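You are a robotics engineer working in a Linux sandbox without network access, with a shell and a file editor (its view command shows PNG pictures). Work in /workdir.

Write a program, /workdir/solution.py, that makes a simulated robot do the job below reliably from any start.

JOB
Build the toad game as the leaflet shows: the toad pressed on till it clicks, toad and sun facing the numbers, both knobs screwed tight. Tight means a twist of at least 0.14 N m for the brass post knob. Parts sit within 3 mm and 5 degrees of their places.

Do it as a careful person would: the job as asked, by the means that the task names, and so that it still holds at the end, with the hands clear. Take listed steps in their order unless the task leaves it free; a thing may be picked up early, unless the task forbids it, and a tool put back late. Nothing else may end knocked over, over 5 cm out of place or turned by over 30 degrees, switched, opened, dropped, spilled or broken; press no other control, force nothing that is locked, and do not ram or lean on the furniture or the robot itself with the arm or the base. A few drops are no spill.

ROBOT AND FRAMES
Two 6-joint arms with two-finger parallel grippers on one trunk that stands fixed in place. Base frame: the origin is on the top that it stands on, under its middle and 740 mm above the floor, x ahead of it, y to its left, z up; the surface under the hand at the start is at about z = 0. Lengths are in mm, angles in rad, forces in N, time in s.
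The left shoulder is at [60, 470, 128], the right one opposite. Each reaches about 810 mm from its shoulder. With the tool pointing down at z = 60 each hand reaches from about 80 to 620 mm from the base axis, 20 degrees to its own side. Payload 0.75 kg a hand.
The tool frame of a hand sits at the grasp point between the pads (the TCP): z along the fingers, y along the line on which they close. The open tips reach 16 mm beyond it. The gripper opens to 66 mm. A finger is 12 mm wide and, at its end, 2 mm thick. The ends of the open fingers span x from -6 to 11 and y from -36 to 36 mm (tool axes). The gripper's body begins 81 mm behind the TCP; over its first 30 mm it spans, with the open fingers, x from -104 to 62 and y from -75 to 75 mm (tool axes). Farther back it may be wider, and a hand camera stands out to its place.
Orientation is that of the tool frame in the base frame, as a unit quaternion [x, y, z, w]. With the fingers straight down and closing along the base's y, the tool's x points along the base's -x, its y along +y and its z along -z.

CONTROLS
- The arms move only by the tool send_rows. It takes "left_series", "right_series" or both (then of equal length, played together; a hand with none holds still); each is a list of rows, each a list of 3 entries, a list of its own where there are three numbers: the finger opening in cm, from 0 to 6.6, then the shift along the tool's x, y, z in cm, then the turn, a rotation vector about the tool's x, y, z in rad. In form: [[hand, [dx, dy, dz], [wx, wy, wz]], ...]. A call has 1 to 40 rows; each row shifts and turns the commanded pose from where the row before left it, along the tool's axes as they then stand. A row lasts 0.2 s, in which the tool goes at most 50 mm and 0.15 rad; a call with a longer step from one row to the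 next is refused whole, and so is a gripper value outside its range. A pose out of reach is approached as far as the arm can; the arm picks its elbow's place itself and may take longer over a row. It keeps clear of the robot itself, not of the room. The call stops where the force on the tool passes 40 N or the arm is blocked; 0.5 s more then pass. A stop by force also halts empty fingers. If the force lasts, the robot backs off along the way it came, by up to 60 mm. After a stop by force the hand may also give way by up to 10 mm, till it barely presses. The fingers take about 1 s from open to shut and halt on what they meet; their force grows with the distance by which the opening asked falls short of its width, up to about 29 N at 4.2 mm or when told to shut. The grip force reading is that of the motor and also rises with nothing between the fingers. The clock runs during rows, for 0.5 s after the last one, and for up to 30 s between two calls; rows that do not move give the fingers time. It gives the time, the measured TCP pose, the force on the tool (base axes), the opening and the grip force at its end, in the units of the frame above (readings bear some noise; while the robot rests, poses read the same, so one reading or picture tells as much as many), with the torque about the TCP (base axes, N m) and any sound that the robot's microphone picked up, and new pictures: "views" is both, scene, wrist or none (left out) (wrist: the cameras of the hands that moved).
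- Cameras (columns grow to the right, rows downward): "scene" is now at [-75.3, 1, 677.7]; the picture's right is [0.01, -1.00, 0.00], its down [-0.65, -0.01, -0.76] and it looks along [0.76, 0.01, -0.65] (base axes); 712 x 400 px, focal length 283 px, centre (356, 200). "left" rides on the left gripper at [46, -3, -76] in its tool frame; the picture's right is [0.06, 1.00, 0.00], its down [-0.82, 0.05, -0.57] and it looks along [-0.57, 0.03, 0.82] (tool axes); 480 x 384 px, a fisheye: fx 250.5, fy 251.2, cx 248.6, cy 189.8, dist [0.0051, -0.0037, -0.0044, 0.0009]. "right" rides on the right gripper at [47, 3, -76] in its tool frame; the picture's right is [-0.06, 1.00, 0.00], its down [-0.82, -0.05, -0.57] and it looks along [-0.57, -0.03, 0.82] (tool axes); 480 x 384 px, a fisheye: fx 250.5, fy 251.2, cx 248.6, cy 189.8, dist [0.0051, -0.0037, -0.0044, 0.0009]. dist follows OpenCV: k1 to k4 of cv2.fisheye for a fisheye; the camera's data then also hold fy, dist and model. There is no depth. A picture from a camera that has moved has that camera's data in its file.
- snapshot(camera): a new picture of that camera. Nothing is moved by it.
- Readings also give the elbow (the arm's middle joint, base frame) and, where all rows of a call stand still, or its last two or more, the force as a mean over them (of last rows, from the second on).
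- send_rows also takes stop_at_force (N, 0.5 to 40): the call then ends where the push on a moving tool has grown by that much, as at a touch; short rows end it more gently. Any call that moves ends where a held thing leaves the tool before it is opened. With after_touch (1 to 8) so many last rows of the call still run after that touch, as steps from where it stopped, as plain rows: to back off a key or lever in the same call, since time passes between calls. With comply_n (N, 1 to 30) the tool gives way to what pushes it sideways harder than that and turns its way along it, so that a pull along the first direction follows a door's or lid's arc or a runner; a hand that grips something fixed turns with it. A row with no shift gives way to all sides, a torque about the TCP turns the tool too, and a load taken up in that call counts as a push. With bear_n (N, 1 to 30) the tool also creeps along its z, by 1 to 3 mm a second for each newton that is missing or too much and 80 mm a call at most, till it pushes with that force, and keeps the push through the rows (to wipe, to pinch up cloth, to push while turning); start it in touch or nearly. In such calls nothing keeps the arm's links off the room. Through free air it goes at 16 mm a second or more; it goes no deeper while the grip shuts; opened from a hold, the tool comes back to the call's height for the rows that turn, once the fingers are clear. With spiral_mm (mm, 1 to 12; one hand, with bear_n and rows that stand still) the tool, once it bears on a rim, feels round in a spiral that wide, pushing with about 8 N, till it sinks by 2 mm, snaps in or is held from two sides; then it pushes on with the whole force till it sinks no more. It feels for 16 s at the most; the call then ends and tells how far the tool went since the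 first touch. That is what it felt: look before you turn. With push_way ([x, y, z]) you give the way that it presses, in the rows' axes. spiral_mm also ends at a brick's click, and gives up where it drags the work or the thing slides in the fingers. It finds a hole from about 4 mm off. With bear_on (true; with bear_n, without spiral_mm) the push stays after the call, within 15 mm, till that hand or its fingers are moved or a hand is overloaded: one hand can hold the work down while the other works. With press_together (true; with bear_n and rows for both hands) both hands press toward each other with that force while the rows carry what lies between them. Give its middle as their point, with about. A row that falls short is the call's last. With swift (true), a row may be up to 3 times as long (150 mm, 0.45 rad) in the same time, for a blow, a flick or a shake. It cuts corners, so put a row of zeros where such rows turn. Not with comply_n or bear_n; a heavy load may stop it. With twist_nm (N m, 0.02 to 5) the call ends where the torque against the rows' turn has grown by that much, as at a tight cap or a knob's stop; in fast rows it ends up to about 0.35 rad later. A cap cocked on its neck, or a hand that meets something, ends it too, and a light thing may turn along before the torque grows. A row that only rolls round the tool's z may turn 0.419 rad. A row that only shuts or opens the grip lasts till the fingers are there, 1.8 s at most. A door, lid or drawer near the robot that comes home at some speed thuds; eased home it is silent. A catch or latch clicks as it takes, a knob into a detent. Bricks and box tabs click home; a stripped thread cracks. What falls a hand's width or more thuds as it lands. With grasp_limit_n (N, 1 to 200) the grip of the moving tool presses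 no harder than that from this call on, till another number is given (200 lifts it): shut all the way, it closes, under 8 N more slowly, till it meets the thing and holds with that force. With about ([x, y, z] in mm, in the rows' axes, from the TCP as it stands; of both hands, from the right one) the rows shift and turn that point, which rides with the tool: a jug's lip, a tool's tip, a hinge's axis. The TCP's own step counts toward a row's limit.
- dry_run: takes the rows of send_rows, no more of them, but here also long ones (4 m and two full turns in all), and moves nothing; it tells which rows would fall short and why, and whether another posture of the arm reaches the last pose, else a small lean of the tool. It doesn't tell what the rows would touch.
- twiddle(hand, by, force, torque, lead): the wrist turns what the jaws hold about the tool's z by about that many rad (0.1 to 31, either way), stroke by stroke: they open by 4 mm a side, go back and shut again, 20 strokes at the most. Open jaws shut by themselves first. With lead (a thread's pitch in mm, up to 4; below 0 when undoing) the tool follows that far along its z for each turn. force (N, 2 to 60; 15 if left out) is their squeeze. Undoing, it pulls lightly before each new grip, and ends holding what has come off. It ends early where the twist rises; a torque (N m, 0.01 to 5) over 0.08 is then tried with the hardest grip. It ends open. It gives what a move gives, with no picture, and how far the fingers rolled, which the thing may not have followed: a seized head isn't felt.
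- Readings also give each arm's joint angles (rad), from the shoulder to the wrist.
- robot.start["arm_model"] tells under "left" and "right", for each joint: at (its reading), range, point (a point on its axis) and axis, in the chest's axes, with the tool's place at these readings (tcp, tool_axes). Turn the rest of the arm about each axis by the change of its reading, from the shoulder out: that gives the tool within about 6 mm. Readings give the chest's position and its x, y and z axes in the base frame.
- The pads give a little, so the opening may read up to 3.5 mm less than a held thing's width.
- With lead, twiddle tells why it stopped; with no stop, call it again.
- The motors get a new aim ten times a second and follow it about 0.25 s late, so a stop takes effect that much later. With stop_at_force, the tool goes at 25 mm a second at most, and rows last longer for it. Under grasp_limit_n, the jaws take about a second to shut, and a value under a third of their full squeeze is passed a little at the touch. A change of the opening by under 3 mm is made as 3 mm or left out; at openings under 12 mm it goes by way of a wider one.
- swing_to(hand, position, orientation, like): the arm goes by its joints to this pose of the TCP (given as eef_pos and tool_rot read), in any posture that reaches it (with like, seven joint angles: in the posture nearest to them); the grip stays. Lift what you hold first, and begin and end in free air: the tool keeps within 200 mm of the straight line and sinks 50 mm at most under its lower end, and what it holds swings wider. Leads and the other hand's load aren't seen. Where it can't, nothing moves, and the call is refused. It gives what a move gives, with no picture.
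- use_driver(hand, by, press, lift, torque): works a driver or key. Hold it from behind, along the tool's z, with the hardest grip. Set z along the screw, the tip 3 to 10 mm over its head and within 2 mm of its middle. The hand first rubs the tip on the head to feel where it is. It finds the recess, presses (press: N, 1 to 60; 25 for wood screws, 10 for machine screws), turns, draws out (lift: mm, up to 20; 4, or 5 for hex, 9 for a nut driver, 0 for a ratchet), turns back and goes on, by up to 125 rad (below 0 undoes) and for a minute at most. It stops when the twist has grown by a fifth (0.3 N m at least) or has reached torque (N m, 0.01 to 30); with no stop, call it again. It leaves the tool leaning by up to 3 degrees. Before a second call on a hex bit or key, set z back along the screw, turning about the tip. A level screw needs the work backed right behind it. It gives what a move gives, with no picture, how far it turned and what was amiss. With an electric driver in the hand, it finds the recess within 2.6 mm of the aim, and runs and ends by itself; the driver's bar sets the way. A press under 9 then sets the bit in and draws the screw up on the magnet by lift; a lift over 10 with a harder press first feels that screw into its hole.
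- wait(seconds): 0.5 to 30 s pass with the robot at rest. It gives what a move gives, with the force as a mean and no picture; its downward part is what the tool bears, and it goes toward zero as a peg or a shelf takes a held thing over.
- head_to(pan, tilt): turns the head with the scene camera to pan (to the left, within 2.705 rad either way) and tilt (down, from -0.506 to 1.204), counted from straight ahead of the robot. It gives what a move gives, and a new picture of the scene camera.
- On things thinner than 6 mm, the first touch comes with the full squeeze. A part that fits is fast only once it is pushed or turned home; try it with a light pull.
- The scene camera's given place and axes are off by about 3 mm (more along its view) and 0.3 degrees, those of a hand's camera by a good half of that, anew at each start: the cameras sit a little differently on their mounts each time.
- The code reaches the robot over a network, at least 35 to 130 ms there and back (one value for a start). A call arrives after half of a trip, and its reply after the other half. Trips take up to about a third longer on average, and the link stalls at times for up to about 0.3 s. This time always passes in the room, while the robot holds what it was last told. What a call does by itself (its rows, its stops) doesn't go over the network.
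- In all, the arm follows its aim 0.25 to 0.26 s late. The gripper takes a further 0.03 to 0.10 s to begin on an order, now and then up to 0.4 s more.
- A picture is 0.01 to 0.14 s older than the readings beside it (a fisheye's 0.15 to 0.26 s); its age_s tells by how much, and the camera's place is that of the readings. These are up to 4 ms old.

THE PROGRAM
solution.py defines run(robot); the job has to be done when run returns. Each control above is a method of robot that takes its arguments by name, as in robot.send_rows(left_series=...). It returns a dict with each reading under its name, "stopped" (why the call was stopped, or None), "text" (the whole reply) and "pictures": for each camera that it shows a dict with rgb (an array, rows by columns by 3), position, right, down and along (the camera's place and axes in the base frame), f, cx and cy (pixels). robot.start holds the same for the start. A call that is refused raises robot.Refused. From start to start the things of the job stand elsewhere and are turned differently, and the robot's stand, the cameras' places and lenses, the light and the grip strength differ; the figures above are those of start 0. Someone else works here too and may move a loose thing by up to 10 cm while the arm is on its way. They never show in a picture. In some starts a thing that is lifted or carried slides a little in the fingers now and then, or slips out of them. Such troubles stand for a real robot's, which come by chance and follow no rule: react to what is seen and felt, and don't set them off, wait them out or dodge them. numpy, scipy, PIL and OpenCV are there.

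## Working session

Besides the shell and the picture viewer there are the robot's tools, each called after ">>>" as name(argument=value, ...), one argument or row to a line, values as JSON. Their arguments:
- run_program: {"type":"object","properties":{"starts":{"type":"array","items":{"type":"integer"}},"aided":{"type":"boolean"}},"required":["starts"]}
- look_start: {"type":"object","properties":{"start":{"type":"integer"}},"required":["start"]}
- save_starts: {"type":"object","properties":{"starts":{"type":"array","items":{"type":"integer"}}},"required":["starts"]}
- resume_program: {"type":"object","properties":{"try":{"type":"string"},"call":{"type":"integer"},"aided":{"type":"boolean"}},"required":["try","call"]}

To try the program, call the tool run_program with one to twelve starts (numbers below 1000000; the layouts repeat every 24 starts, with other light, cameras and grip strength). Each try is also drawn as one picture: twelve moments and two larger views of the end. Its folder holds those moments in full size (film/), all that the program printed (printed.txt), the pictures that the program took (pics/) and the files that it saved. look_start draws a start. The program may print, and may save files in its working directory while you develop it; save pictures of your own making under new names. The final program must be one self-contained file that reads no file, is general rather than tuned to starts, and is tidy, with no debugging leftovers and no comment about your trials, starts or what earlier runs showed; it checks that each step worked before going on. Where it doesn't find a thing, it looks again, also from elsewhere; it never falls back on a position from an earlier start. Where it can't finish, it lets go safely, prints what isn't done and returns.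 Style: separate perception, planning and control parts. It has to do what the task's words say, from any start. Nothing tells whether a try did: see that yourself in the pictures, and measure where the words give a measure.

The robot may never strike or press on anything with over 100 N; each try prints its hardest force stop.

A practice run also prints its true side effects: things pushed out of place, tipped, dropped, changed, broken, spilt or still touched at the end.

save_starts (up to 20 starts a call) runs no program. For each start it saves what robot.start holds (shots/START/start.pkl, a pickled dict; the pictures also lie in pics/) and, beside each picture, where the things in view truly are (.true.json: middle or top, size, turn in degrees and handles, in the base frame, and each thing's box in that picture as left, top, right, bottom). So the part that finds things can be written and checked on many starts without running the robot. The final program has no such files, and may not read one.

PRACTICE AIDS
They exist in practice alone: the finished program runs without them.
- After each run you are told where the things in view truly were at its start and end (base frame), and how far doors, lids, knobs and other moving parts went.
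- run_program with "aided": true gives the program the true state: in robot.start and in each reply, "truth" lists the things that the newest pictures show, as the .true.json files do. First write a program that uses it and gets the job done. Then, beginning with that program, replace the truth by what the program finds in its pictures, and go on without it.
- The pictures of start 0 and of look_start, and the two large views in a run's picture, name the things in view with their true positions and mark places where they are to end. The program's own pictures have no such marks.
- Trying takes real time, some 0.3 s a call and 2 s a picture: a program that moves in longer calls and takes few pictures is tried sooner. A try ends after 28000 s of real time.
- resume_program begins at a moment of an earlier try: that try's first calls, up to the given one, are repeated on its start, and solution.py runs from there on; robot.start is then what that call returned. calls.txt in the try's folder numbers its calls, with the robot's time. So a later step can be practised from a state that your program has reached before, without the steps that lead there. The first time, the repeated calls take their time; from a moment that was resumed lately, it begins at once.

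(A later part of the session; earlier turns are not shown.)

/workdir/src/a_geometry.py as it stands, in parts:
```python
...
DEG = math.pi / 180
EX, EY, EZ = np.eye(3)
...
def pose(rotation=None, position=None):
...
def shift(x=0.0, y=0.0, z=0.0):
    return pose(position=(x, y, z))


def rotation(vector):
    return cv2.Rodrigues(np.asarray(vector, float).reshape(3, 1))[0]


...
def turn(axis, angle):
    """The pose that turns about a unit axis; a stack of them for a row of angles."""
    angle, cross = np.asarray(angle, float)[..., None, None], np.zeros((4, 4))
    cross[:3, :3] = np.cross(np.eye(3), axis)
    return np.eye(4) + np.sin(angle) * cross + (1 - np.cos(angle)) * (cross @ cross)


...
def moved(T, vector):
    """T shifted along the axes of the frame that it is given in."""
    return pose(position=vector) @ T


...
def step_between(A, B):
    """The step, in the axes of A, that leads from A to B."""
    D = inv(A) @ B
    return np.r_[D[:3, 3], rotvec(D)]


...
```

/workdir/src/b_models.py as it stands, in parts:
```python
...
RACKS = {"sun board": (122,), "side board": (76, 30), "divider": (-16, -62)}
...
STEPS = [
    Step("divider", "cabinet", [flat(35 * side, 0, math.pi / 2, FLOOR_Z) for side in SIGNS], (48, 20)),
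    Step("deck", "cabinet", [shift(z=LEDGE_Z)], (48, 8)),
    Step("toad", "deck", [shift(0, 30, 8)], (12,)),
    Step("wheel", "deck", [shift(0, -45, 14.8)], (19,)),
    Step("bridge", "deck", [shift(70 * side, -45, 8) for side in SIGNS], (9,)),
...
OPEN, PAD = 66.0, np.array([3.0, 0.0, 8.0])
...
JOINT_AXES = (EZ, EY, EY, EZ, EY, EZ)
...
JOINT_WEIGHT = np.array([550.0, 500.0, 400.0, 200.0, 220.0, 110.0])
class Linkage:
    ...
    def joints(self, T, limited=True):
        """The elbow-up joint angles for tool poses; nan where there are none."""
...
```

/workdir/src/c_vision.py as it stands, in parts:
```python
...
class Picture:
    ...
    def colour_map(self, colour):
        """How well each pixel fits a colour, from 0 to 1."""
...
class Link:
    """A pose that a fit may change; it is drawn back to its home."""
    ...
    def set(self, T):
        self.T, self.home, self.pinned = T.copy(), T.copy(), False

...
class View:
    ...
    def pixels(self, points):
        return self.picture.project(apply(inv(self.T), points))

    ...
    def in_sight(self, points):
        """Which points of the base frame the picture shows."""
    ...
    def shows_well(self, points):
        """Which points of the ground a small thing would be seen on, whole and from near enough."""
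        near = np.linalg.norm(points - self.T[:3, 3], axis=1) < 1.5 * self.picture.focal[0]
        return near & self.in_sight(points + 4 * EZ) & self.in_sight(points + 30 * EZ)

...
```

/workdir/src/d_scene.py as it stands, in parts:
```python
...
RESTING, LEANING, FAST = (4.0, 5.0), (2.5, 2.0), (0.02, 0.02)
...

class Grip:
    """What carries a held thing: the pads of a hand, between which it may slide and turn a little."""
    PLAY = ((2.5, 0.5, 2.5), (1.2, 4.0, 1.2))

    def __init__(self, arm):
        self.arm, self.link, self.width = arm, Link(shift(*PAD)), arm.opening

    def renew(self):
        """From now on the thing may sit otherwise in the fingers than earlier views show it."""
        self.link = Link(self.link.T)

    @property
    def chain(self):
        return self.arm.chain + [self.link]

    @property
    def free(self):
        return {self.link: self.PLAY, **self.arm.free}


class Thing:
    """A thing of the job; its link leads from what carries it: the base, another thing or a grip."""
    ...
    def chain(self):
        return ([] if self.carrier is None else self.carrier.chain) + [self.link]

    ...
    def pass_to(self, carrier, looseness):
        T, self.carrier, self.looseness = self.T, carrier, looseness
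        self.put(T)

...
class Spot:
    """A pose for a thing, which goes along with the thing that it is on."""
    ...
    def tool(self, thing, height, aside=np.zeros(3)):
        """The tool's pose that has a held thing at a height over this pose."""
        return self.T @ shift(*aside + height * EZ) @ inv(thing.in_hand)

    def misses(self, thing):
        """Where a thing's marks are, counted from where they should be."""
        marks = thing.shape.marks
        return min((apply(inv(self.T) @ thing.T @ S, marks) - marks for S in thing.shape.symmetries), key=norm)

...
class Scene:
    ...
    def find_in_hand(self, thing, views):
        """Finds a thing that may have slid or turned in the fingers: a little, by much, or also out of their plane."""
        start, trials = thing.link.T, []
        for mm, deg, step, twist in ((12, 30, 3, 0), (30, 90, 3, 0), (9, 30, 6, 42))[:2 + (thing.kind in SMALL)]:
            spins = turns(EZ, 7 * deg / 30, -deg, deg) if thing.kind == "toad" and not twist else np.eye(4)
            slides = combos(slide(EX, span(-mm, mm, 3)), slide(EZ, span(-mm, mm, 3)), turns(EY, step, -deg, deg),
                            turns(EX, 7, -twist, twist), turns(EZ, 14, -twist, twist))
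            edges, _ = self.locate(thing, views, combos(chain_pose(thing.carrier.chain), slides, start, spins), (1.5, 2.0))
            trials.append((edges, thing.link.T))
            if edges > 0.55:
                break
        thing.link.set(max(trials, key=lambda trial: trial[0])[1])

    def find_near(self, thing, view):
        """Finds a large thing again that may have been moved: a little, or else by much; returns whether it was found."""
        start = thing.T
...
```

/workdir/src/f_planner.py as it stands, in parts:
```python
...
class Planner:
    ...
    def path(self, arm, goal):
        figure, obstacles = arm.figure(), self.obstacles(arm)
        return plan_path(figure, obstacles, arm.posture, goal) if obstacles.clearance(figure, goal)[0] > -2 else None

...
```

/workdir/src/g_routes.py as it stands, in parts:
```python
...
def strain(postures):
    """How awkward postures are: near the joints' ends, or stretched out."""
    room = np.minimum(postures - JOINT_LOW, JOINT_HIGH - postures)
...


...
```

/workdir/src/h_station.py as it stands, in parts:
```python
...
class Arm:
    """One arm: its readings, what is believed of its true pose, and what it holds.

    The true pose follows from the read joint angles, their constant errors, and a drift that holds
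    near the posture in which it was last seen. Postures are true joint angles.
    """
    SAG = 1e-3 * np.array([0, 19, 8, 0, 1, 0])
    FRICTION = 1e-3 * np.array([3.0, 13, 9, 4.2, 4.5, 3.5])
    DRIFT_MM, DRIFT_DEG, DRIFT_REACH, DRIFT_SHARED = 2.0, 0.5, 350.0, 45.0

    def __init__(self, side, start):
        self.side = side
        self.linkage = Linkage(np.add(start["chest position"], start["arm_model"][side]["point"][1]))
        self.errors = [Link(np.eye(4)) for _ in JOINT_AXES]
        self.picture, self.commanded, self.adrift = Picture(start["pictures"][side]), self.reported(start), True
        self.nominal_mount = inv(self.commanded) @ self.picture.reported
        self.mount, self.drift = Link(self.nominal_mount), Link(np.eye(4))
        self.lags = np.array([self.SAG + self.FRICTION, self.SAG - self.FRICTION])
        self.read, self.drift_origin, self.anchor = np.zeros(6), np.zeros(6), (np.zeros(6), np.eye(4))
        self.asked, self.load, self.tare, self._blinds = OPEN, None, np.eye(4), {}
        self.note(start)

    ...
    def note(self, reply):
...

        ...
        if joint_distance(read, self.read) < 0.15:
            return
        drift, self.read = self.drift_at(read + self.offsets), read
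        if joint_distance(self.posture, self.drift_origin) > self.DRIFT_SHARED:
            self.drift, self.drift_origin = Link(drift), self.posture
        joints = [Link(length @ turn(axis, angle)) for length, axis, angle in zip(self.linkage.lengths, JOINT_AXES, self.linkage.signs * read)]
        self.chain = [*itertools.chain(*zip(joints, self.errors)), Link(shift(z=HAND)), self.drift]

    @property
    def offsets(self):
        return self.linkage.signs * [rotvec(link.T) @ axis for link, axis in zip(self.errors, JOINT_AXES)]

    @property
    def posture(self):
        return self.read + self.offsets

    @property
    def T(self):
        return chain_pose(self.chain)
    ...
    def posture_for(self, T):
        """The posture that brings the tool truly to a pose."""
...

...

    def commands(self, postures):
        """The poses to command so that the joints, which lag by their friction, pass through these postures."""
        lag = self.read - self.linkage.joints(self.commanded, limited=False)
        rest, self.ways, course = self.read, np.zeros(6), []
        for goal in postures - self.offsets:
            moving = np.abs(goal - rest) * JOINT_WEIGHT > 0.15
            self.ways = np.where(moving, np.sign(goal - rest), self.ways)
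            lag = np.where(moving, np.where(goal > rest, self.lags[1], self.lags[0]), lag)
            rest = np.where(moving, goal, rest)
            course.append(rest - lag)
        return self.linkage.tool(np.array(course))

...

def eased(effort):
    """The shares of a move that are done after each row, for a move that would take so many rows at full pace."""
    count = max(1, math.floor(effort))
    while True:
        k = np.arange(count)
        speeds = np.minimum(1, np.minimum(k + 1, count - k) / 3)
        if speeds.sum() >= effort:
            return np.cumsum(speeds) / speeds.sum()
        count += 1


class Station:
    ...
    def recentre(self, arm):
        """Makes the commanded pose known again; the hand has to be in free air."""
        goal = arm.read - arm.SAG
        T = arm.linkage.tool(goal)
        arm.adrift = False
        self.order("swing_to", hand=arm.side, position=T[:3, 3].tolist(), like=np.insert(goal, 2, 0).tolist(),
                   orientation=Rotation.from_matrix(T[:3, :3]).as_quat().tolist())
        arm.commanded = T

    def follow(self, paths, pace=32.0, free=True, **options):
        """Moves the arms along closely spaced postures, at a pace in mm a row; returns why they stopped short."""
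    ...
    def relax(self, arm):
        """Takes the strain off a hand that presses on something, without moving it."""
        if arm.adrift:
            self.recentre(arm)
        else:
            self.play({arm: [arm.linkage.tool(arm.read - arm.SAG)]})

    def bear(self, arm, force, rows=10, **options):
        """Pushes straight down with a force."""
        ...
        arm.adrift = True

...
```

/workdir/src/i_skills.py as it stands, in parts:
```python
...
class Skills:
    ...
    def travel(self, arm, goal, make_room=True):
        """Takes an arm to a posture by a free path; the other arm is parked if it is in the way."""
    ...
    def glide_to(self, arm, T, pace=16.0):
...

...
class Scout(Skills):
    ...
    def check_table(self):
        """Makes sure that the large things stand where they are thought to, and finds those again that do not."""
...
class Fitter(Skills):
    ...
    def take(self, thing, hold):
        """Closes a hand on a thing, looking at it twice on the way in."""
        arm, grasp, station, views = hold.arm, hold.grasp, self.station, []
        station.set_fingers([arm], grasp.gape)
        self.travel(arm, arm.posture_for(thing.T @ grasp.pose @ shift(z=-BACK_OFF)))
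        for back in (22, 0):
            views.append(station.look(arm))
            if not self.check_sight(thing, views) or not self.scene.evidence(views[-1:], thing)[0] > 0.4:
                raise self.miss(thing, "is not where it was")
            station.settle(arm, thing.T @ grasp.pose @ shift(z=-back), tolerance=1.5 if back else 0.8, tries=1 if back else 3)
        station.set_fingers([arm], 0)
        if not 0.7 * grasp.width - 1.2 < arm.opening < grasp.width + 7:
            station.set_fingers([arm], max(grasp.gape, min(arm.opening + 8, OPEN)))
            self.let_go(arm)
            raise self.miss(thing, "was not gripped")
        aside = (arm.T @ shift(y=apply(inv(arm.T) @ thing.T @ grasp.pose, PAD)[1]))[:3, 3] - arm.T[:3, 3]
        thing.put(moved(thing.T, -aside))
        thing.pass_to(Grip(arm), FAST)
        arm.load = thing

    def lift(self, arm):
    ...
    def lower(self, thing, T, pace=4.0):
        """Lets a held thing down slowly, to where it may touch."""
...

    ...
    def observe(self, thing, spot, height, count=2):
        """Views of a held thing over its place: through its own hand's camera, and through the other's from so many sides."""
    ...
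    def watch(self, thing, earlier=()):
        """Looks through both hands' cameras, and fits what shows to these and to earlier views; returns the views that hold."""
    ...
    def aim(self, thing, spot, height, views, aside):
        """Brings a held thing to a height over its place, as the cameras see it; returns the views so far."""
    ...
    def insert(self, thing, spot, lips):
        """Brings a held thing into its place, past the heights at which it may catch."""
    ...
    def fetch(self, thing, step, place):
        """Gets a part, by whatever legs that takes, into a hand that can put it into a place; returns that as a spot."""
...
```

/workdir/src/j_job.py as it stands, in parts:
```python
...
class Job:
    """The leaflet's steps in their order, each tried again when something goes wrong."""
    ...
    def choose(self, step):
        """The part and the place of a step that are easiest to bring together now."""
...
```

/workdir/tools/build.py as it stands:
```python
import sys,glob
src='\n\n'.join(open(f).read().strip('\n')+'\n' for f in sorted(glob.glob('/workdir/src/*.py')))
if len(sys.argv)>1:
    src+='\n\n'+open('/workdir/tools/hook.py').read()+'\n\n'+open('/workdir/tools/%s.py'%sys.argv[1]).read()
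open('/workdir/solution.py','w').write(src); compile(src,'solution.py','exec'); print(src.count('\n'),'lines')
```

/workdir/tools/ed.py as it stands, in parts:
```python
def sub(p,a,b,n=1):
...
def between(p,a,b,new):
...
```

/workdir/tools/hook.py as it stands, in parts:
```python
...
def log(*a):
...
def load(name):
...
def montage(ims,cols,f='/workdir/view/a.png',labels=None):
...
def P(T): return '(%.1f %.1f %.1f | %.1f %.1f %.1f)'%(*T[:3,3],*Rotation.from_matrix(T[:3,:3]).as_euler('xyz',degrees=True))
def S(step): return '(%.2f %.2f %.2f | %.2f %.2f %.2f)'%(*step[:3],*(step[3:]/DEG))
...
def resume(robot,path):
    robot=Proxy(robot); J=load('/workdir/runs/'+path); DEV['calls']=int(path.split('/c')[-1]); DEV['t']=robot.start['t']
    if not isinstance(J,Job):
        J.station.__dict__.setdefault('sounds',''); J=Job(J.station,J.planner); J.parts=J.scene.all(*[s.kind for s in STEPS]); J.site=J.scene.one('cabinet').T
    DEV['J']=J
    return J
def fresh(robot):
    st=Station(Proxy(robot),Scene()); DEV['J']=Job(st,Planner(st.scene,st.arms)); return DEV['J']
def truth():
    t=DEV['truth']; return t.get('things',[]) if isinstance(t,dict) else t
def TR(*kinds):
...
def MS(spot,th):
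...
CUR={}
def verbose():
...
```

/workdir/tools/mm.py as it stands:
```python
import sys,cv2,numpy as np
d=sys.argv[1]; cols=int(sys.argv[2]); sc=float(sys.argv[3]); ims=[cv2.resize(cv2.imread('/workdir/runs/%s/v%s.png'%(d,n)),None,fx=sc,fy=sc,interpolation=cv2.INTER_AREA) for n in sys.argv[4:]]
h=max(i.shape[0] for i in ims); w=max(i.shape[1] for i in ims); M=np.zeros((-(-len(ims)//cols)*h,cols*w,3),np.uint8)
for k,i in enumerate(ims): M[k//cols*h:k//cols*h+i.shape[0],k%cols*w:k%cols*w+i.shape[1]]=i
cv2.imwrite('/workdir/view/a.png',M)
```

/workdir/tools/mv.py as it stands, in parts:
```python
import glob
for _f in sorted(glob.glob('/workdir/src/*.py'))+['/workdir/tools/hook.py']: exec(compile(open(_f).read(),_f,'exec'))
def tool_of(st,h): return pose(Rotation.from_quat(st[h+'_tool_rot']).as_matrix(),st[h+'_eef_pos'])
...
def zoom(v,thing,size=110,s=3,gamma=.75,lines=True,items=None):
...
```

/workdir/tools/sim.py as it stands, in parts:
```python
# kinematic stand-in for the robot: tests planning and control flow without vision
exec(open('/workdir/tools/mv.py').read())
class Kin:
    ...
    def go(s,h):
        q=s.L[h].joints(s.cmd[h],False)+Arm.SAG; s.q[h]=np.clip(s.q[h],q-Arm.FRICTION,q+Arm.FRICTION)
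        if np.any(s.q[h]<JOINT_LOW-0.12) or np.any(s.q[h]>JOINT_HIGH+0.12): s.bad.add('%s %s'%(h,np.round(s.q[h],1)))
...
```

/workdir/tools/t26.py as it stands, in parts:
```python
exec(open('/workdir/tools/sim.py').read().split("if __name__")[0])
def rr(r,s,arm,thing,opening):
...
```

```bash
cd /workdir; python3 - <<'E'
import sys; sys.path.insert(0,'/workdir/tools')
from ed import *
f='src/h_station.py'
sub(f,'''    SAG = 1e-3 * np.array([0, 19, 8, 0, 1, 0])
    FRICTION = 1e-3 * np.array([3.0, 13, 9, 4.2, 4.5, 3.5])
''','''    # In rad: for each 100 mm of the hand's lever about a joint, and the least friction.
    SAG, DRAG, FRICTION = 1e-3 * np.array([(0, 4.1, 2.0, 9.0, 4.0, 0), (0, 2.6, 2.0, 0, 0, 0), (2.6, 4.0, 3.0, 2.0, 2.2, 2.5)])
''')
sub(f,'''        self.lags = np.array([self.SAG + self.FRICTION, self.SAG - self.FRICTION])
''','''        self.bias, self.ways = np.zeros(6), np.zeros(6)
''')
between(f,'    def commands(self, postures):','def eased(effort)','''    def lags(self, postures):
        """How far gravity draws each joint beyond its command, and how far friction holds it back."""
        frames = self.linkage.frames(postures)
        hand = frames[5][..., :3, 3] + 70 * frames[5][..., :3, 2]
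        levers = self.linkage.signs * np.stack([np.sum(np.cross(EZ, hand - T[..., :3, 3]) * (T[..., :3, :3] @ axis), axis=-1)
                                                for T, axis in zip(frames, JOINT_AXES)], axis=-1) / 100
        return self.SAG * levers + self.bias, np.maximum(self.DRAG * np.abs(levers), self.FRICTION)

    @property
    def slack(self):
        """The joint angles to command so that the arm stays where it is without strain."""
        return self.read - self.lags(self.read)[0]

    def commands(self, postures):
        """The poses to command so that the joints, which lag by their friction, pass through these postures."""
        lag = self.read - self.linkage.joints(self.commanded, limited=False)
        rest, self.ways, course = self.read, np.zeros(6), []
        for goal, sag, friction in zip(postures - self.offsets, *self.lags(postures)):
            moving = np.abs(goal - rest) * JOINT_WEIGHT > 0.15
            self.ways = np.where(moving, np.sign(goal - rest), self.ways)
            lag = np.where(moving, sag - self.ways * friction, lag)
            rest = np.where(moving, goal, rest)
            course.append(rest - lag)
        return self.linkage.tool(np.array(course))

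    def learn(self, goal):
        """Corrects the joints' lags by how far a free move has missed its goal."""
        self.bias = self.bias + 0.25 * np.clip(self.posture - goal, -0.007, 0.007) * np.abs(self.ways)


''')
sub(f,'goal = arm.read - arm.SAG','goal = arm.slack')
sub(f,'arm.linkage.tool(arm.read - arm.SAG)','arm.linkage.tool(arm.slack)')
sub('tools/sim.py',"q=s.L[h].joints(s.cmd[h],False)+Arm.SAG; s.q[h]=np.clip(s.q[h],q-Arm.FRICTION,q+Arm.FRICTION)",
 "q=s.L[h].joints(s.cmd[h],False); a=Arm.__new__(Arm); a.linkage=s.L[h]; a.bias=0; sag,fr=a.lags(q); q=q+sag; s.q[h]=np.clip(s.q[h],q-fr,q+fr)")
f='src/d_scene.py'
between(f,'class Grip:','    @property\n    def chain(self):\n        return self.arm.chain','''class Grip:
    """What carries a held thing: the pads of a hand, between which it may slide and turn a little; a board only in their plane."""

    def __init__(self, arm):
        self.arm, self.link, self.width = arm, Link(shift(*PAD)), arm.opening
        self.play = ((2.5, 0.5, 2.5), (1.2, 4.0, 1.2))

    def square_up(self, thing):
        """Lays a board that is pinched by its faces flat against the pads."""
        T = shift(*-PAD) @ thing.in_hand
        if thing.kind in RACKS and abs(T[1, 1]) > 0.9:
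            T = pose(rotation(np.cross(T[:3, 1] * np.sign(T[1, 1]), EY))) @ T
            self.link.set(shift(*PAD))
            thing.link.set(moved(T, -T[1, 3] * EY))
            self.play = ((2.5, 0.35, 2.5), (0.3, 4.0, 0.3))

    def renew(self):
        """From now on the thing may sit otherwise in the fingers than earlier views show it."""
        self.link = copy.copy(self.link)

''')
sub(f,'return {self.link: self.PLAY, **self.arm.free}','return {self.link: self.play, **self.arm.free}')
sub(f,'''        thing.link.set(max(trials, key=lambda trial: trial[0])[1])

    def find_near''','''        thing.link.set(max(trials, key=lambda trial: trial[0])[1])
        thing.carrier.square_up(thing)

    def find_near''')
f='src/i_skills.py'
sub(f,'''        thing.pass_to(Grip(arm), FAST)
''','''        thing.pass_to(Grip(arm), FAST)
        thing.carrier.square_up(thing)
''')
sub('tools/hook.py',"    DEV['J']=J\n    return J\ndef fresh","""    DEV['J']=J
    for a in J.station.arms:
        if 'bias' not in a.__dict__: a.__dict__.pop('lags',0); a.bias=np.zeros(6)
        a.__dict__.setdefault('tare',np.eye(4)); a.note(robot.start)
    return J
def fresh""")
E
cat tools/ed.py; sed -n 20,25p src/a_geometry.py; sed -n 48,135p src/a_geometry.py; python3 tools/sim.py 4
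```

```text
def sub(p,a,b,n=1):
    p='/workdir/src/'+p if '/' not in p else p
    s=open(p).read(); assert s.count(a)>=1,(p,a); open(p,'w').write(s.replace(a,b) if n==0 else s.replace(a,b,n))
def between(p,a,b,new):
    p='/workdir/src/'+p if '/' not in p else p
    s=open(p).read(); i=s.index(a); j=s.index(b,i) if b else len(s); open(p,'w').write(s[:i]+new+s[j:])
# GEOMETRY: poses are 4 x 4 matrices, lengths are mm, angles rad
# =============================================================================
DEG = math.pi / 180
EX, EY, EZ = np.eye(3)


def shift(x=0.0, y=0.0, z=0.0):
    return pose(position=(x, y, z))


def rotation(vector):
    return cv2.Rodrigues(np.asarray(vector, float).reshape(3, 1))[0]


def rotvec(R):
    return Rotation.from_matrix(R[:3, :3]).as_rotvec()


def turn(axis, angle):
    """The pose that turns about a unit axis; a stack of them for a row of angles."""
    angle, cross = np.asarray(angle, float)[..., None, None], np.zeros((4, 4))
    cross[:3, :3] = np.cross(np.eye(3), axis)
    return np.eye(4) + np.sin(angle) * cross + (1 - np.cos(angle)) * (cross @ cross)


def slide(axis, distance):
    """The pose that shifts along an axis; a stack of them for a row of distances."""
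    return np.eye(4) + np.asarray(distance, float)[..., None, None] * (pose(position=axis) - np.eye(4))


def combos(*factors):
    """All products of one pose from each factor, which is a pose or a stack of them."""
    poses = np.eye(4)[None]
    for factor in factors:
        poses = (poses[:, None] @ np.reshape(factor, (1, -1, 4, 4))).reshape(-1, 4, 4)
    return poses


def span(low, high, step):
    return np.arange(low, high + step / 100, step)


def turns(axis, step_deg, low_deg=0, high_deg=359):
    return turn(axis, span(low_deg, high_deg, step_deg) * DEG)


def flat(x, y, yaw, z=0.0):
    """An upright pose."""
    return shift(x, y, z) @ turn(EZ, yaw)


def inv(T):
    back = np.array(T, float)
    back[..., :3, :3] = np.swapaxes(T[..., :3, :3], -1, -2)
    back[..., :3, 3:] = -back[..., :3, :3] @ T[..., :3, 3:]
    return back


def apply(T, points):
    """The points moved by a pose, or by each of a stack of poses."""
    return np.asarray(points, float) @ np.swapaxes(T[..., :3, :3], -1, -2) + (T[:, None, :3, 3] if T.ndim > 2 else T[:3, 3])


def moved(T, vector):
    """T shifted along the axes of the frame that it is given in."""
    return pose(position=vector) @ T


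def yaw_of(T):
    return math.atan2(T[1, 0] - T[0, 1], T[0, 0] + T[1, 1])


def tilt_of(T):
    return math.acos(np.clip(T[2, 2], -1, 1))


def step_pose(step):
    """The pose of a small step: three shifts, then a rotation vector."""
    return pose(rotation(step[3:]), step[:3])


def step_between(A, B):
    """The step, in the axes of A, that leads from A to B."""
    D = inv(A) @ B
    return np.r_[D[:3, 3], rotvec(D)]


def blend(A, B, share):
    return A @ step_pose(step_between(A, B) * share)


def gap_between(A, B):
    step = step_between(A, B)
    return norm(step[:3]), norm(step[3:])
4 [440.  55.] pull24/c7 pull25/c3 pull10/c0 divi:L divi:L deck:R knob:R knob:L toad:R whee:R whee:L brid:L brid:L sun :L side:L side:L side:Rh knob:L knob:R | calls 632 pics 208 t 1018 cpu 74 
```

```bash
cd /workdir; cat > tools/x_wig.py <<'E'
verbose(); Job.ATTEMPTS=2
def own(F,th,spot,h,aside,R):
    arm=th.carrier.arm; st=F.station
    pts=[aside+np.r_[r*math.cos(a),r*math.sin(a),0] for a,r in zip(np.linspace(0,4*math.pi,49),np.linspace(0.3,1,49)*R)]
    for k in range(0,48,6):
        path=np.array([arm.posture_for(spot.tool(th,h,p)) for p in pts[k:k+7]])
        st.follow({arm:path},2.0,free=False)
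        log('   own',np.round(pts[k+6][:2],1),MS(spot,th),arm.force)
        if spot.misses(th)[:,2].mean()<h+3: break
@guarded
def run(robot):
    J=resume(robot,'039_start100/c628'); F=J.fitter; st=J.station; step=STEPS[6]
    J.scout.check_table()
    th,place=J.choose(step); spot=F.fetch(th,step,place); CUR['spot']=spot; arm=th.carrier.arm; lip=40
    F.travel(arm,arm.posture_for(spot.tool(th,lip+15))); views=F.observe(th,spot,lip+5)
    for how,aside,yaw in (('none',(0,0),0),('none',(0,0),0),('spiral',(0,2.2),0),('own',(0,2.2),0),('spiral',(2.5,-2.5),0),('own',(2.5,-2.5),0),('spiral',(0,1),0.8),('own',(0,1),0.8)):
        aside=np.r_[aside,0.0]; sp=Spot(spot.base,spot.T@turn(EZ,yaw*DEG))
        log('#######',how,aside,yaw)
        views=F.aim(th,sp,lip+3,views,aside); F.lower(th,sp.tool(th,lip-6,aside)); log('  down',MS(spot,th))
        if how=='spiral':
            t=DEV['t']; st.bear(arm,8,rows=2,spiral_mm=5); log('  spiral',DEV['t']-t,[l for l in st.robot.last['text'].split('\n') if not l.startswith(('left_','right_','chest','head','t:'))],MS(spot,th))
        if how=='own': own(F,th,sp,lip-6,aside,5)
        views=F.watch(th); log('  grip',S(step_between(shift(*PAD),th.carrier.link.T)),'cab',P(spot.base.T))
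        st.relax(arm); F.glide_to(arm,moved(arm.T,(lip+8-spot.misses(th)[:,2].min())*EZ),pace=8.0); views=F.watch(th)
    TR('cabinet')
E
python3 tools/build.py x_wig
cat > /tmp/t7.py <<'E'
exec(open('/workdir/tools/mv.py').read())
J=load('runs/039_start106/c689')
print([(t.kind,P(t.T)) for t in J.scene.things])
ims=[]
for n in (676,680,683,686):
    v=load('runs/039_start106/v%d'%n); p=np.array([410,142,70.]); print(n,v.pixels(p),v.in_sight(p[None]),v.shows_well(np.array([[410,142,66.]])),P(v.T))
    ims.append(zoom(v,p,140,3,lines=False))
    u=v.pixels(p); cm=(255*v.picture.colour_map('chrome')).astype(np.uint8); c=np.zeros((140,140),np.uint8); x,y=max(int(u[0]-70),0),max(int(u[1]-70),0); q=cm[y:y+140,x:x+140]; c[:q.shape[0],:q.shape[1]]=q
    ims.append(cv2.cvtColor(cv2.resize(c,None,fx=3,fy=3),cv2.COLOR_GRAY2BGR))
montage(ims,4)
E
python3 /tmp/t7.py; awk -F'[][ ]' '$2>=665 && $2<=700' runs/039_start106/log.txt | cut -c1-200
```

```text
2842 lines
[('cabinet', '(425.6 59.6 -0.0 | 0.0 0.0 92.1)'), ('deck', '(426.6 58.9 58.1 | 0.1 0.1 92.0)'), ('deck tray', '(495.1 -259.6 -0.0 | -0.0 -0.0 90.1)'), ('leaflet', '(203.8 83.3 0.0 | 0.0 0.0 94.2)'), ('board tray', '(545.9 355.6 0.0 | 0.0 -0.0 83.3)'), ('sun board', '(422.6 361.3 5.0 | 0.0 -0.0 83.3)'), ('side board', '(468.9 357.1 5.0 | 0.0 -0.0 83.1)'), ('side board', '(513.4 351.7 5.0 | -0.0 0.0 84.3)'), ('divider', '(424.4 94.6 10.0 | -0.0 0.0 2.1)'), ('divider', '(426.9 24.6 10.0 | 0.0 -0.0 -177.9)'), ('toad', '(396.9 57.6 66.2 | 0.1 0.1 92.0)'), ('wheel', '(471.6 61.2 73.4 | -6.2 0.7 -87.7)'), ('knob', '(565.2 -402.4 3.3 | -0.9 -0.2 -0.8)'), ('knob', '(547.2 551.6 0.0 | 0.0 0.0 -29.7)'), ('bridge', '(469.1 130.4 66.0 | -0.1 -0.1 -88.0)'), ('bridge', '(297.0 26.0 0.0 | 0.0 0.0 87.6)')]
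676 [262.91 107.19] [ True] [ True] (404.1 164.5 335.3 | 164.0 -0.9 -108.2)
680 [279.1  117.86] [ True] [ True] (509.2 302.7 248.0 | 161.9 -39.7 -119.3)
683 [221.13 181.73] [ True] [ True] (339.5 5.1 235.9 | 135.7 -0.1 161.8)
686 [288.05 152.81] [ True] [ True] (315.4 84.0 299.7 | 151.1 -6.6 84.3)
[667 953 1443] ROUTE bridge left fit 3.8 pad[ 0  0 33] lean30 w12 (475.2 -9.3 66.1 | -0.1 -0.1 92.6) None
[671 957 1446] sight bridge False [0.35 0.3 ] (408.9 153.3 66.1 | -0.1 0.1 -0.4) 
[671 957 1446]   true bridge [465.0, 126.0, 84.0] 92.0 0 [66.0, 103.0] believed (468.8 129.6 66.2 | 0.0 -0.1 -87.7) [469. 130.  84.]
[671 957 1446]   true bridge [410.0, 142.0, 73.0] 7.0 94 [65.0, 82.0] believed (408.9 153.3 66.1 | -0.1 0.1 -0.4) [409. 153.  84.]
[671 957 1446] PRINT Trouble: the bridge is not where it was.
[672 957 1447] table [('cabinet', 0.94), ('deck tray', 0.93), ('leaflet', 0.85), ('board tray', 0.94)]
[676 962 1454] search bridge False (408.9 153.3 66.1 | -0.1 0.1 -0.4) [0.3 0.4]
[680 979 1471] search bridge False (408.9 153.3 66.1 | -0.1 0.1 -0.4) [0.42 0.36]
[683 989 1486] search bridge False (408.9 153.3 66.1 | -0.1 0.1 -0.4) [0.41 0.41]
[686 1002 1506] search bridge False (408.9 153.3 66.1 | -0.1 0.1 -0.4) [0.41 0.46]
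[689 1016 1518] search bridge True (297.0 26.0 0.0 | 0.0 0.0 87.6) [0.67 0.99]
[689 1016 1518] PRINT Trouble: there is no way to bring the bridge to its place.
[689 1016 1518] PRINT Stopped there were too many troubles with one step
[689 1016 1518] ===== clear_hands ()
[689 1016 1518] CHECKPOINT
[691 1026 1525] PRINT open {'bridge': 1, 'sun board': 1, 'side board': 2, 'knob': 2} calls 691 t 1026 real 1525
```

>>> resume_program(
  try="039_start100",
  call=628,
  aided=true,
)

```text
start 100: the program ran to its end; ended at 1234 s after 226 calls; force stops 0; side effects: sapo side is still touched; picture: runs/041_start100/film.png
truly, at the start (base frame, mm): toad game cabinet middle [577.0, 58.0, 59.0], turned -85.0 degrees; cream sun board middle [398.0, 355.0, 58.0], turned 90.0 degrees; red side board middle [444.0, 355.0, 32.0], turned 90.0 degrees; red side board middle [490.0, 355.0, 32.0], turned 90.0 degrees; pale divider middle [536.0, 355.0, 28.0], turned 90.0 degrees; pale divider middle [582.0, 355.0, 28.0], turned 90.0 degrees; green deck middle [470.0, -245.0, 40.0], turned 90.0 degrees; yellow paddle wheel middle [616.0, -283.0, 16.0], turned -71.0 degrees; chrome bridge middle [635.0, 295.0, 23.0], turned 90.0 degrees; chrome bridge middle [716.0, 344.0, 7.0], turned 75.0 degrees; brass toad middle [619.0, -163.0, 34.0], turned 90.0 degrees; brass post knob middle [590.0, -345.0, 14.0], turned 90.0 degrees; brass post knob middle [539.0, -396.0, 9.0], turned -7.0 degrees; toad game leaflet middle [195.0, 38.0, 133.0], turned 79.0 degrees; grey parts tray middle [520.0, -245.0, 12.0], turned 90.0 degrees; grey parts tray middle [520.0, 355.0, 10.0], turned 90.0 degrees
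truly, at the end (base frame, mm): toad game cabinet middle [441.0, 55.0, 59.0], turned 89.0 degrees; cream sun board middle [342.0, 56.0, 119.0], turned 89.0 degrees; red side board middle [442.0, 177.0, 146.0], turned -1.0 degrees; red side board middle [490.0, 356.0, 32.0], turned 90.0 degrees; pale divider middle [441.0, 19.0, 33.0], turned 179.0 degrees; green deck middle [442.0, 56.0, 75.0], turned 89.0 degrees; yellow paddle wheel middle [487.0, 53.0, 84.0], turned -91.0 degrees; chrome bridge middle [489.0, 125.0, 84.0], turned 89.0 degrees; chrome bridge middle [486.0, -15.0, 84.0], turned 89.0 degrees; brass toad middle [416.0, 56.0, 95.0], turned 88.0 degrees; brass post knob middle [300.0, 350.0, 9.0], turned 171.0 degrees; toad game leaflet middle [195.0, 38.0, 133.0], turned 79.0 degrees; grey parts tray middle [520.0, 357.0, 10.0], turned 90.0 degrees; grey parts tray middle [527.0, -258.0, 12.0], turned 92.0 degrees
```

```bash
cd /workdir; cut -c1-260 runs/041_start100/log.txt
```

```text
[629 976 1210] table [('cabinet', 0.92), ('deck tray', 0.94), ('leaflet', 0.69), ('board tray', 0.94)]
[629 976 1210] ROUTE side board left fit 0.4 pad[ 0  0 42] lean0 w6 (439.3 178.2 66.0 | 0.0 0.0 179.7) None
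[629 976 1210] ROUTE side board left hand over 10.7 pad[76  0 28] lean30 w6 (399.6 -90.6 174.8 | -20.8 -0.4 85.5) pad[ 0  0 42] lean15 w6
[629 976 1211] ROUTE side board left fit 0.4 pad[ 0  0 42] lean0 w6 (439.3 178.2 66.0 | 0.0 0.0 179.7) None
[629 976 1211] ROUTE side board left hand over 10.7 pad[76  0 28] lean30 w6 (399.6 -90.6 174.8 | -20.8 -0.4 85.5) pad[ 0  0 42] lean15 w6
[629 976 1211] ROUTE side board left fit 0.4 pad[ 0  0 42] lean0 w6 (439.3 178.2 66.0 | 0.0 0.0 179.7) None
[633 986 1220] sight side board True [0.94 0.9 ] (438.8 358.1 5.0 | 0.0 -0.0 90.2) 
[636 989 1224] sight side board True [0.92 0.86] (439.5 358.9 5.0 | -0.0 -0.0 90.0) 
[640 994 1230] fingers 0 [5.3]
[643 997 1236] sight side board True [0.83 0.85] (439.2 358.1 27.6 | 0.8 0.0 90.1) 
[643 997 1236] ROUTE side board left fit 0.4 pad[ 0  1 42] lean0 w5 (440.8 178.5 66.0 | -0.0 0.0 -0.5) None
[646 1003 1246] in hand (28.67 1.15 -8.12 | -0.18 -24.37 0.37)
[646 1003 1247] sight side board True [0.66 0.74] (470.6 178.8 112.5 | -0.0 -24.8 -0.7) 
[652 1011 1264] in hand (-21.69 1.00 17.55 | 0.05 24.57 0.59)
[652 1011 1265] sight side board True [0.73 0.87] (440.9 178.9 120.4 | 1.6 -0.4 -0.1) 
[652 1011 1265] observed 3 x 0.2..0.2 y 2.7..3.3 z 53.7..55.1 (0.04 1.35 0.32 | 1.62 0.06 -0.15) [0.9 0.9]
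[652 1011 1265] ####### none [0. 0. 0.] 0
[659 1020 1281] watch x -0.8..-0.8 y 2.3..2.7 z 42.7..43.3 | x -0.8..-0.8 y 2.0..2.3 z 43.2..44.0 [0.74 0.82]
[666 1026 1294] watch x 0.7..0.7 y 0.3..0.5 z 42.6..43.0 | x -0.1..-0.1 y 0.1..0.4 z 42.9..42.9 [0.72 0.81]
[667 1030 1300] lowered (0.58 0.59 -5.18 | -0.42 0.33 0.03) [ 1.7 -1.4 12.9]
[667 1030 1300]   down x 0.9..0.9 y -0.9..-0.8 z 38.7..39.8
[671 1032 1311] watch x 0.9..0.9 y -0.9..-0.8 z 38.7..39.8 | x -0.2..-0.2 y -2.1..-1.2 z 39.0..41.7 [0.67 0.79]
[671 1032 1311]   grip (0.15 0.96 -0.82 | 0.39 -1.40 0.07) cab (440.4 54.0 -0.0 | -0.0 0.0 89.9)
[677 1037 1322] watch x -0.6..-0.6 y -2.0..-1.2 z 46.5..49.3 | x 1.1..1.1 y -2.4..-1.6 z 47.3..48.1 [0.7  0.82]
[677 1037 1322] ####### none [0. 0. 0.] 0
[682 1041 1330] watch x -0.0..0.0 y -0.7..-0.0 z 43.1..43.2 | x 0.3..0.4 y -1.0..0.2 z 43.1..43.8 [0.67 0.82]
[689 1047 1342] watch x 0.5..0.5 y -0.6..-0.3 z 42.4..43.1 | x 0.2..0.2 y -0.3..0.0 z 43.1..44.0 [0.7  0.81]
[690 1050 1347] lowered (0.38 -0.25 -1.20 | 0.02 0.10 0.06) [ 7.2 -6.4  0.5]
[690 1050 1347]   down x 0.5..0.5 y 0.2..0.4 z 35.1..35.4
[694 1053 1353] watch x 0.5..0.5 y 0.2..0.4 z 35.1..35.4 | x 0.7..0.7 y 0.0..0.9 z 34.0..35.7 [0.71 0.79]
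[694 1053 1353]   grip (1.08 1.26 0.23 | 0.69 -0.48 0.19) cab (439.9 55.8 -0.0 | -0.0 0.0 89.7)
[700 1058 1365] watch x 1.4..1.4 y -0.5..0.2 z 48.4..51.6 | x 1.4..1.4 y -0.5..-0.5 z 50.5..52.1 [0.7  0.82]
[700 1058 1365] ####### spiral [0.  2.2 0. ] 0
[707 1064 1376] watch x -0.2..-0.2 y 3.2..3.3 z 42.2..42.8 | x 0.1..0.1 y 3.0..3.1 z 42.7..42.9 [0.71 0.82]
[708 1067 1380] lowered (0.40 0.18 -5.27 | -0.42 0.43 0.00) [ 0.6 -1.8 12.5]
[708 1067 1380]   down x 0.7..0.7 y 1.7..1.7 z 38.6..40.0
[709 1071 1393] REPLY send_rows stopped in row 2 (left hand): it sank and bears again, or is held from two sides; the commanded pose is now the measured one | ["left joints allow a turn about the tool's z of: [0.349, -5.585]", 'the left tool went since the fir
[709 1071 1393]   spiral 4.7000000000000455 ["left joints allow a turn about the tool's z of: [0.349, -5.585]", 'the left tool went since the first touch: [-3.4, -1.7, -17.0]', 'stopped in row 2 (left hand): it sank and bears again, or is held from two sides; 
[713 1074 1402] watch x -2.9..-2.9 y 0.0..0.1 z 22.1..22.7 | x 0.2..1.2 y -1.5..0.3 z 14.7..33.6 [0.64 0.82]
[713 1074 1402]   grip (0.33 1.26 -1.65 | 0.13 4.64 0.45) cab (439.5 55.6 -0.0 | -0.0 0.0 89.7)
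[719 1080 1415] watch x -0.4..0.7 y -1.1..0.1 z 47.9..67.8 | x 2.4..5.3 y -0.1..0.4 z 43.0..76.0 [0.72 0.87]
[719 1080 1415] ####### own [0.  2.2 0. ] 0
[726 1086 1428] watch x -1.1..-1.1 y 2.4..2.4 z 42.5..42.8 | x -2.0..-2.0 y 2.0..2.9 z 40.4..42.9 [0.69 0.86]
[733 1093 1440] watch x -0.5..-0.5 y 2.5..2.8 z 42.1..42.7 | x -0.3..-0.3 y 2.3..2.3 z 41.7..42.5 [0.7  0.86]
[734 1096 1446] lowered (-0.65 0.46 -1.26 | 0.05 0.11 -0.33) [ 0.5 -2.   5.3]
[734 1096 1446]   down x -0.4..-0.3 y 1.3..2.4 z 35.2..35.5
[735 1097 1450]    own [0.  4.1] x -0.1..-0.1 y 1.5..2.0 z 34.9..35.0 [ 8.4 -7.2  2.7]
[739 1100 1459] watch x -0.1..-0.1 y 1.5..2.0 z 34.9..35.0 | x 1.4..1.7 y 0.9..2.4 z 29.7..39.9 [0.68 0.85]
[739 1100 1459]   grip (0.10 1.05 0.02 | 0.08 11.06 -0.37) cab (440.0 54.6 -0.0 | 0.0 0.0 89.7)
[745 1105 1473] watch x 1.1..1.5 y 0.8..2.7 z 47.6..58.1 | x 1.4..1.7 y 0.7..2.4 z 50.0..59.2 [0.68 0.86]
[745 1105 1473] ####### spiral [ 2.5 -2.5  0. ] 0
[751 1111 1484] watch x 2.6..2.6 y -2.8..-2.6 z 42.6..42.7 | x 3.0..3.0 y -3.0..-2.9 z 41.8..43.4 [0.74 0.86]
[752 1114 1490] lowered (-0.30 0.77 -5.09 | -0.38 0.58 -0.20) [ 5.3 -4.2 14.5]
[752 1114 1490]   down x 3.7..3.7 y -4.0..-3.1 z 38.1..40.0
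[753 1120 1509] REPLY send_rows stopped in row 2 (left hand): it sank and bears again, or is held from two sides; the commanded pose is now the measured one | ["left joints allow a turn about the tool's z of: [0.349, -5.585]", 'the left tool went since the fir
[753 1120 1509]   spiral 6.7000000000000455 ["left joints allow a turn about the tool's z of: [0.349, -5.585]", 'the left tool went since the first touch: [3.5, -2.9, -19.4]', 'stopped in row 2 (left hand): it sank and bears again, or is held from two sides; t
[757 1123 1517] watch x 7.2..7.2 y -6.9..-5.7 z 19.1..20.7 | x 10.6..10.6 y -6.6..-6.3 z 20.8..24.6 [0.51 0.79]
[757 1123 1517]   grip (1.70 1.02 -3.82 | -0.06 11.96 -0.16) cab (439.6 54.8 0.0 | 0.0 0.0 89.8)
[763 1129 1530] in hand (3.20 1.04 -3.83 | -0.01 -9.74 -0.52)
[763 1129 1530] sight side board True [0.77 0.88] (456.2 171.1 114.1 | -0.1 -14.1 0.1) 
[763 1129 1530] watch x 10.1..10.1 y -5.8..-5.8 z 47.1..49.7 | x 13.1..18.8 y -6.2..-4.9 z 25.4..70.7 [0.77 0.88]
[763 1129 1530] ####### own [ 2.5 -2.5  0. ] 0
[770 1137 1546] watch x 2.2..2.2 y -4.1..-3.6 z 42.4..42.5 | x 3.5..3.5 y -3.6..-3.2 z 42.6..44.2 [0.75 0.89]
[777 1143 1558] watch x 3.7..3.7 y -3.3..-2.7 z 43.4..44.0 | x 3.5..3.5 y -3.3..-2.9 z 44.3..45.2 [0.77 0.9 ]
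[784 1150 1573] watch x 2.7..2.7 y -2.8..-2.0 z 40.6..40.7 | x 2.7..2.8 y -3.2..-2.5 z 40.9..40.9 [0.77 0.9 ]
[785 1153 1577] lowered (-2.48 0.07 -5.46 | -0.37 0.32 -0.01) [ 0.8 -2.1  1.3]
[785 1153 1577]   down x 3.0..3.0 y -3.1..-2.5 z 39.4..40.5
[786 1154 1580]    own [ 2.5 -0.6] x 3.3..3.3 y -2.1..-1.8 z 38.6..40.8 [11.7 -8.2  6.5]
[787 1156 1584]    own [ 0.1 -2.5] x 1.7..1.7 y -2.7..-2.4 z 38.7..40.5 [ 9.6 -5.2 11.3]
[788 1158 1588]    own [ 2.5 -5.3] x 2.6..2.7 y -5.1..-4.2 z 39.6..39.8 [-12.    8.1   1.4]
[789 1159 1593]    own [ 5.8 -2.5] x 4.0..4.0 y -4.5..-4.4 z 39.5..40.2 [-0.6 -0.6  0.5]
[790 1161 1598]    own [2.5 1.2] x 5.1..5.2 y -0.1..1.8 z 38.2..40.4 [14.8 -9.8  6. ]
[791 1163 1603]    own [-1.6 -2.5] x 5.1..5.4 y 0.4..5.2 z 37.6..40.8 [ 6.6 -2.4  8.1]
[792 1164 1608]    own [ 2.5 -7.1] x 5.3..5.4 y -3.1..-0.6 z 38.7..39.3 [-1.8  2.6  3.8]
[793 1166 1615]    own [ 7.5 -2.5] x 7.9..7.9 y -2.2..-1.7 z 36.1..36.4 [10.5 -6.5  0.4]
[797 1169 1625] watch x 7.9..7.9 y -2.2..-1.7 z 36.1..36.4 | x 10.6..10.8 y -0.7..-0.2 z 31.1..40.4 [0.79 0.91]
[797 1169 1625]   grip (0.87 0.22 0.06 | 1.06 3.15 -0.79) cab (440.1 54.8 -0.0 | 0.0 0.0 89.7)
[803 1175 1636] watch x 15.0..15.4 y -4.5..-3.7 z 45.7..58.1 | x 14.9..15.3 y -5.4..-3.7 z 46.2..58.6 [0.81 0.91]
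[803 1175 1636] ####### spiral [0. 1. 0.] 0.8
[809 1180 1648] watch x -0.5..-0.4 y -0.3..2.1 z 43.1..43.8 | x -0.3..-0.2 y -0.7..1.8 z 43.3..44.2 [0.75 0.9 ]
[810 1183 1653] lowered (-2.62 0.11 -4.01 | -0.40 0.04 0.09) [12.  -7.7  5.1]
[810 1183 1653]   down x -0.4..-0.3 y -0.8..2.1 z 38.7..38.8
[811 1191 1680] REPLY send_rows stopped in row 2 (left hand): it sank and bears again, or is held from two sides; the commanded pose is now the measured one | ["left joints allow a turn about the tool's z of: [0.349, -5.585]", 'the left tool went since the fir
[811 1191 1680]   spiral 7.599999999999909 ["left joints allow a turn about the tool's z of: [0.349, -5.585]", 'the left tool went since the first touch: [1.2, -1.0, -8.4]', 'stopped in row 2 (left hand): it sank and bears again, or is held from two sides; the
[815 1193 1689] watch x 3.8..4.1 y -4.0..1.7 z 16.8..20.5 | x 4.4..4.6 y -3.6..0.4 z 17.5..19.6 [0.52 0.76]
[815 1193 1689]   grip (1.52 0.28 -1.08 | 0.26 1.36 -0.20) cab (439.5 55.0 0.0 | 0.0 0.0 89.7)
[821 1199 1713] in hand (-1.62 0.52 -1.03 | -0.33 2.95 -0.41)
[821 1199 1713] sight side board True [0.75 0.86] (434.8 175.0 119.0 | -1.9 14.0 0.5) 
[821 1199 1713] watch x 5.0..5.1 y -3.2..0.7 z 49.5..50.3 | x -8.2..-2.6 y -2.7..-0.4 z 30.4..75.5 [0.75 0.86]
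[821 1199 1713] ####### own [0. 1. 0.] 0.8
[828 1208 1736] watch x -0.8..-0.7 y 0.3..2.5 z 43.9..44.7 | x -1.1..-1.0 y 0.5..3.0 z 43.6..44.6 [0.68 0.86]
[835 1214 1748] watch x 1.4..1.5 y -0.7..2.4 z 42.3..43.2 | x 1.3..1.4 y -0.8..2.0 z 42.3..43.4 [0.68 0.86]
[842 1221 1761] watch x 0.3..0.4 y -0.2..2.4 z 44.0..44.4 | x 0.1..0.2 y -0.4..2.2 z 43.7..43.9 [0.69 0.87]
[843 1225 1768] lowered (-1.11 -0.01 -3.06 | 0.13 -0.04 0.27) [-2.3  1.3  3.3]
[843 1225 1768]   down x -0.5..-0.4 y 0.3..1.9 z 37.2..37.3
[844 1226 1772]    own [0.  2.9] x -1.5..-1.5 y 0.2..1.5 z 34.1..34.4 [ 9.3 -8.1  2.4]
[848 1229 1780] watch x -1.6..-1.5 y 0.2..1.5 z 34.1..34.4 | x 0.4..0.7 y 0.9..1.0 z 28.1..38.2 [0.72 0.86]
[848 1229 1780]   grip (0.18 1.02 1.19 | 0.61 2.83 0.21) cab (439.9 54.6 0.0 | 0.0 0.0 89.8)
[854 1234 1792] watch x 0.2..0.6 y 0.2..1.6 z 46.9..57.1 | x -0.1..0.1 y 0.4..1.2 z 48.6..57.1 [0.67 0.87]
[854 1234 1792]   true cabinet [441.0, 55.0, 59.0] 89.0 0 [0.0, 117.0] believed (439.7 54.7 -0.0 | 0.0 0.0 89.8) [440.  55.  58.]
```

View /workdir/view/a.png

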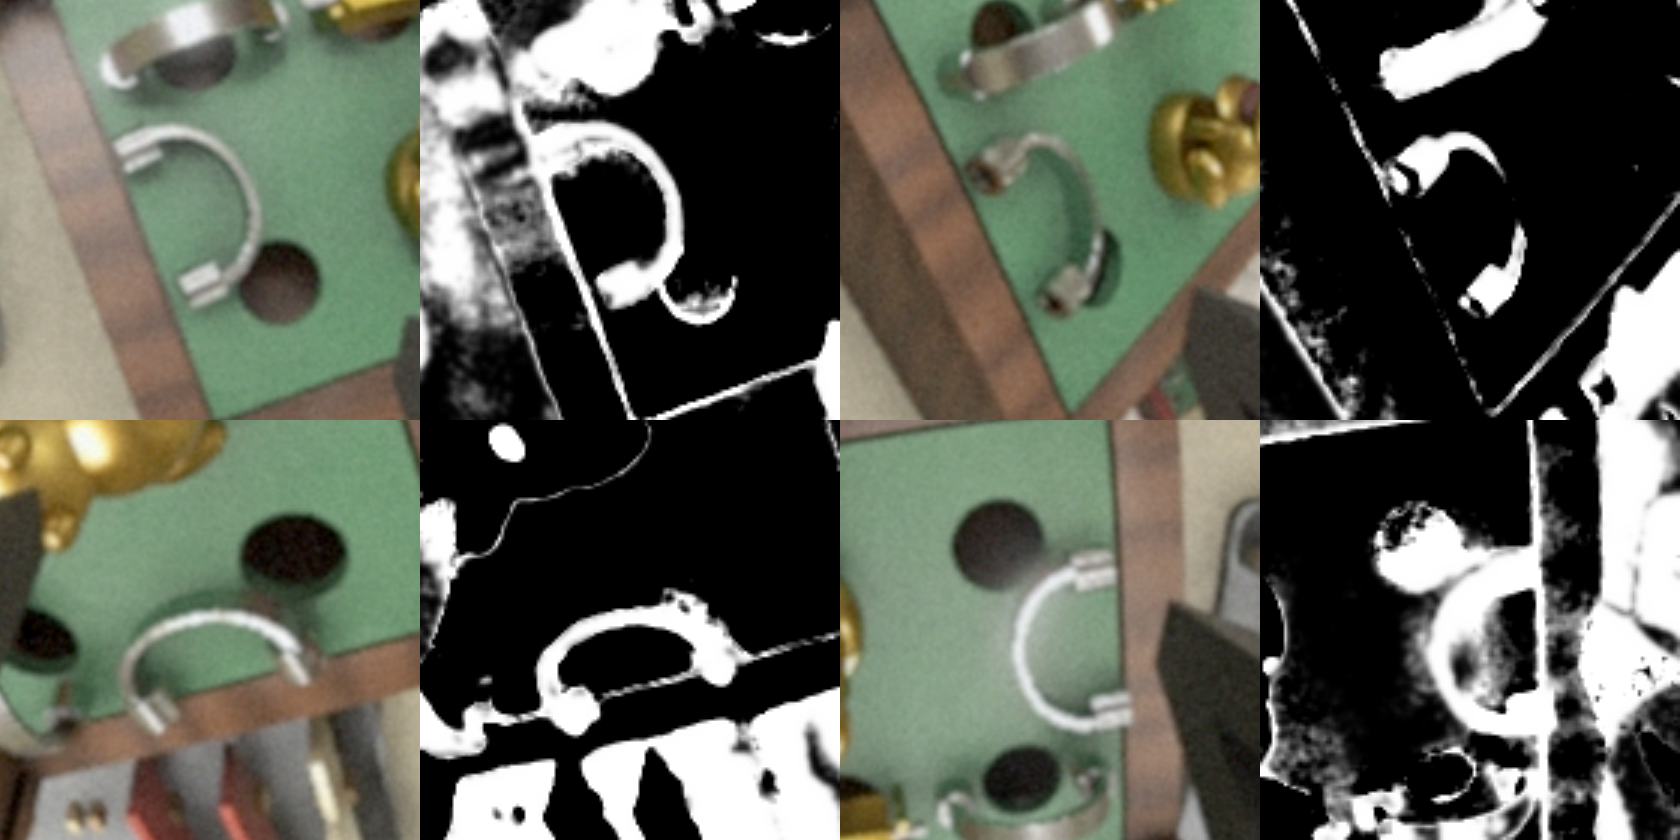

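```bash
cd /workdir; ls runs/041_start100/v*.png | sed 's/.*\/v//;s/.png//' | tr '\n' ' '; python3 tools/mm.py 041_start100 2 0.9 646 649 652 689
```

```text
629 633 636 643 646 649 652 657 659 664 666 669 671 675 677 680 682 687 689 692 694 698 700 705 707 711 713 717 719 724 726 731 733 737 739 743 745 749 751 755 757 761 763 768 770 775 777 782 784 795 797 801 803 807 809 813 815 819 821 826 828 833 835 840 842 846 848 852 854 
```

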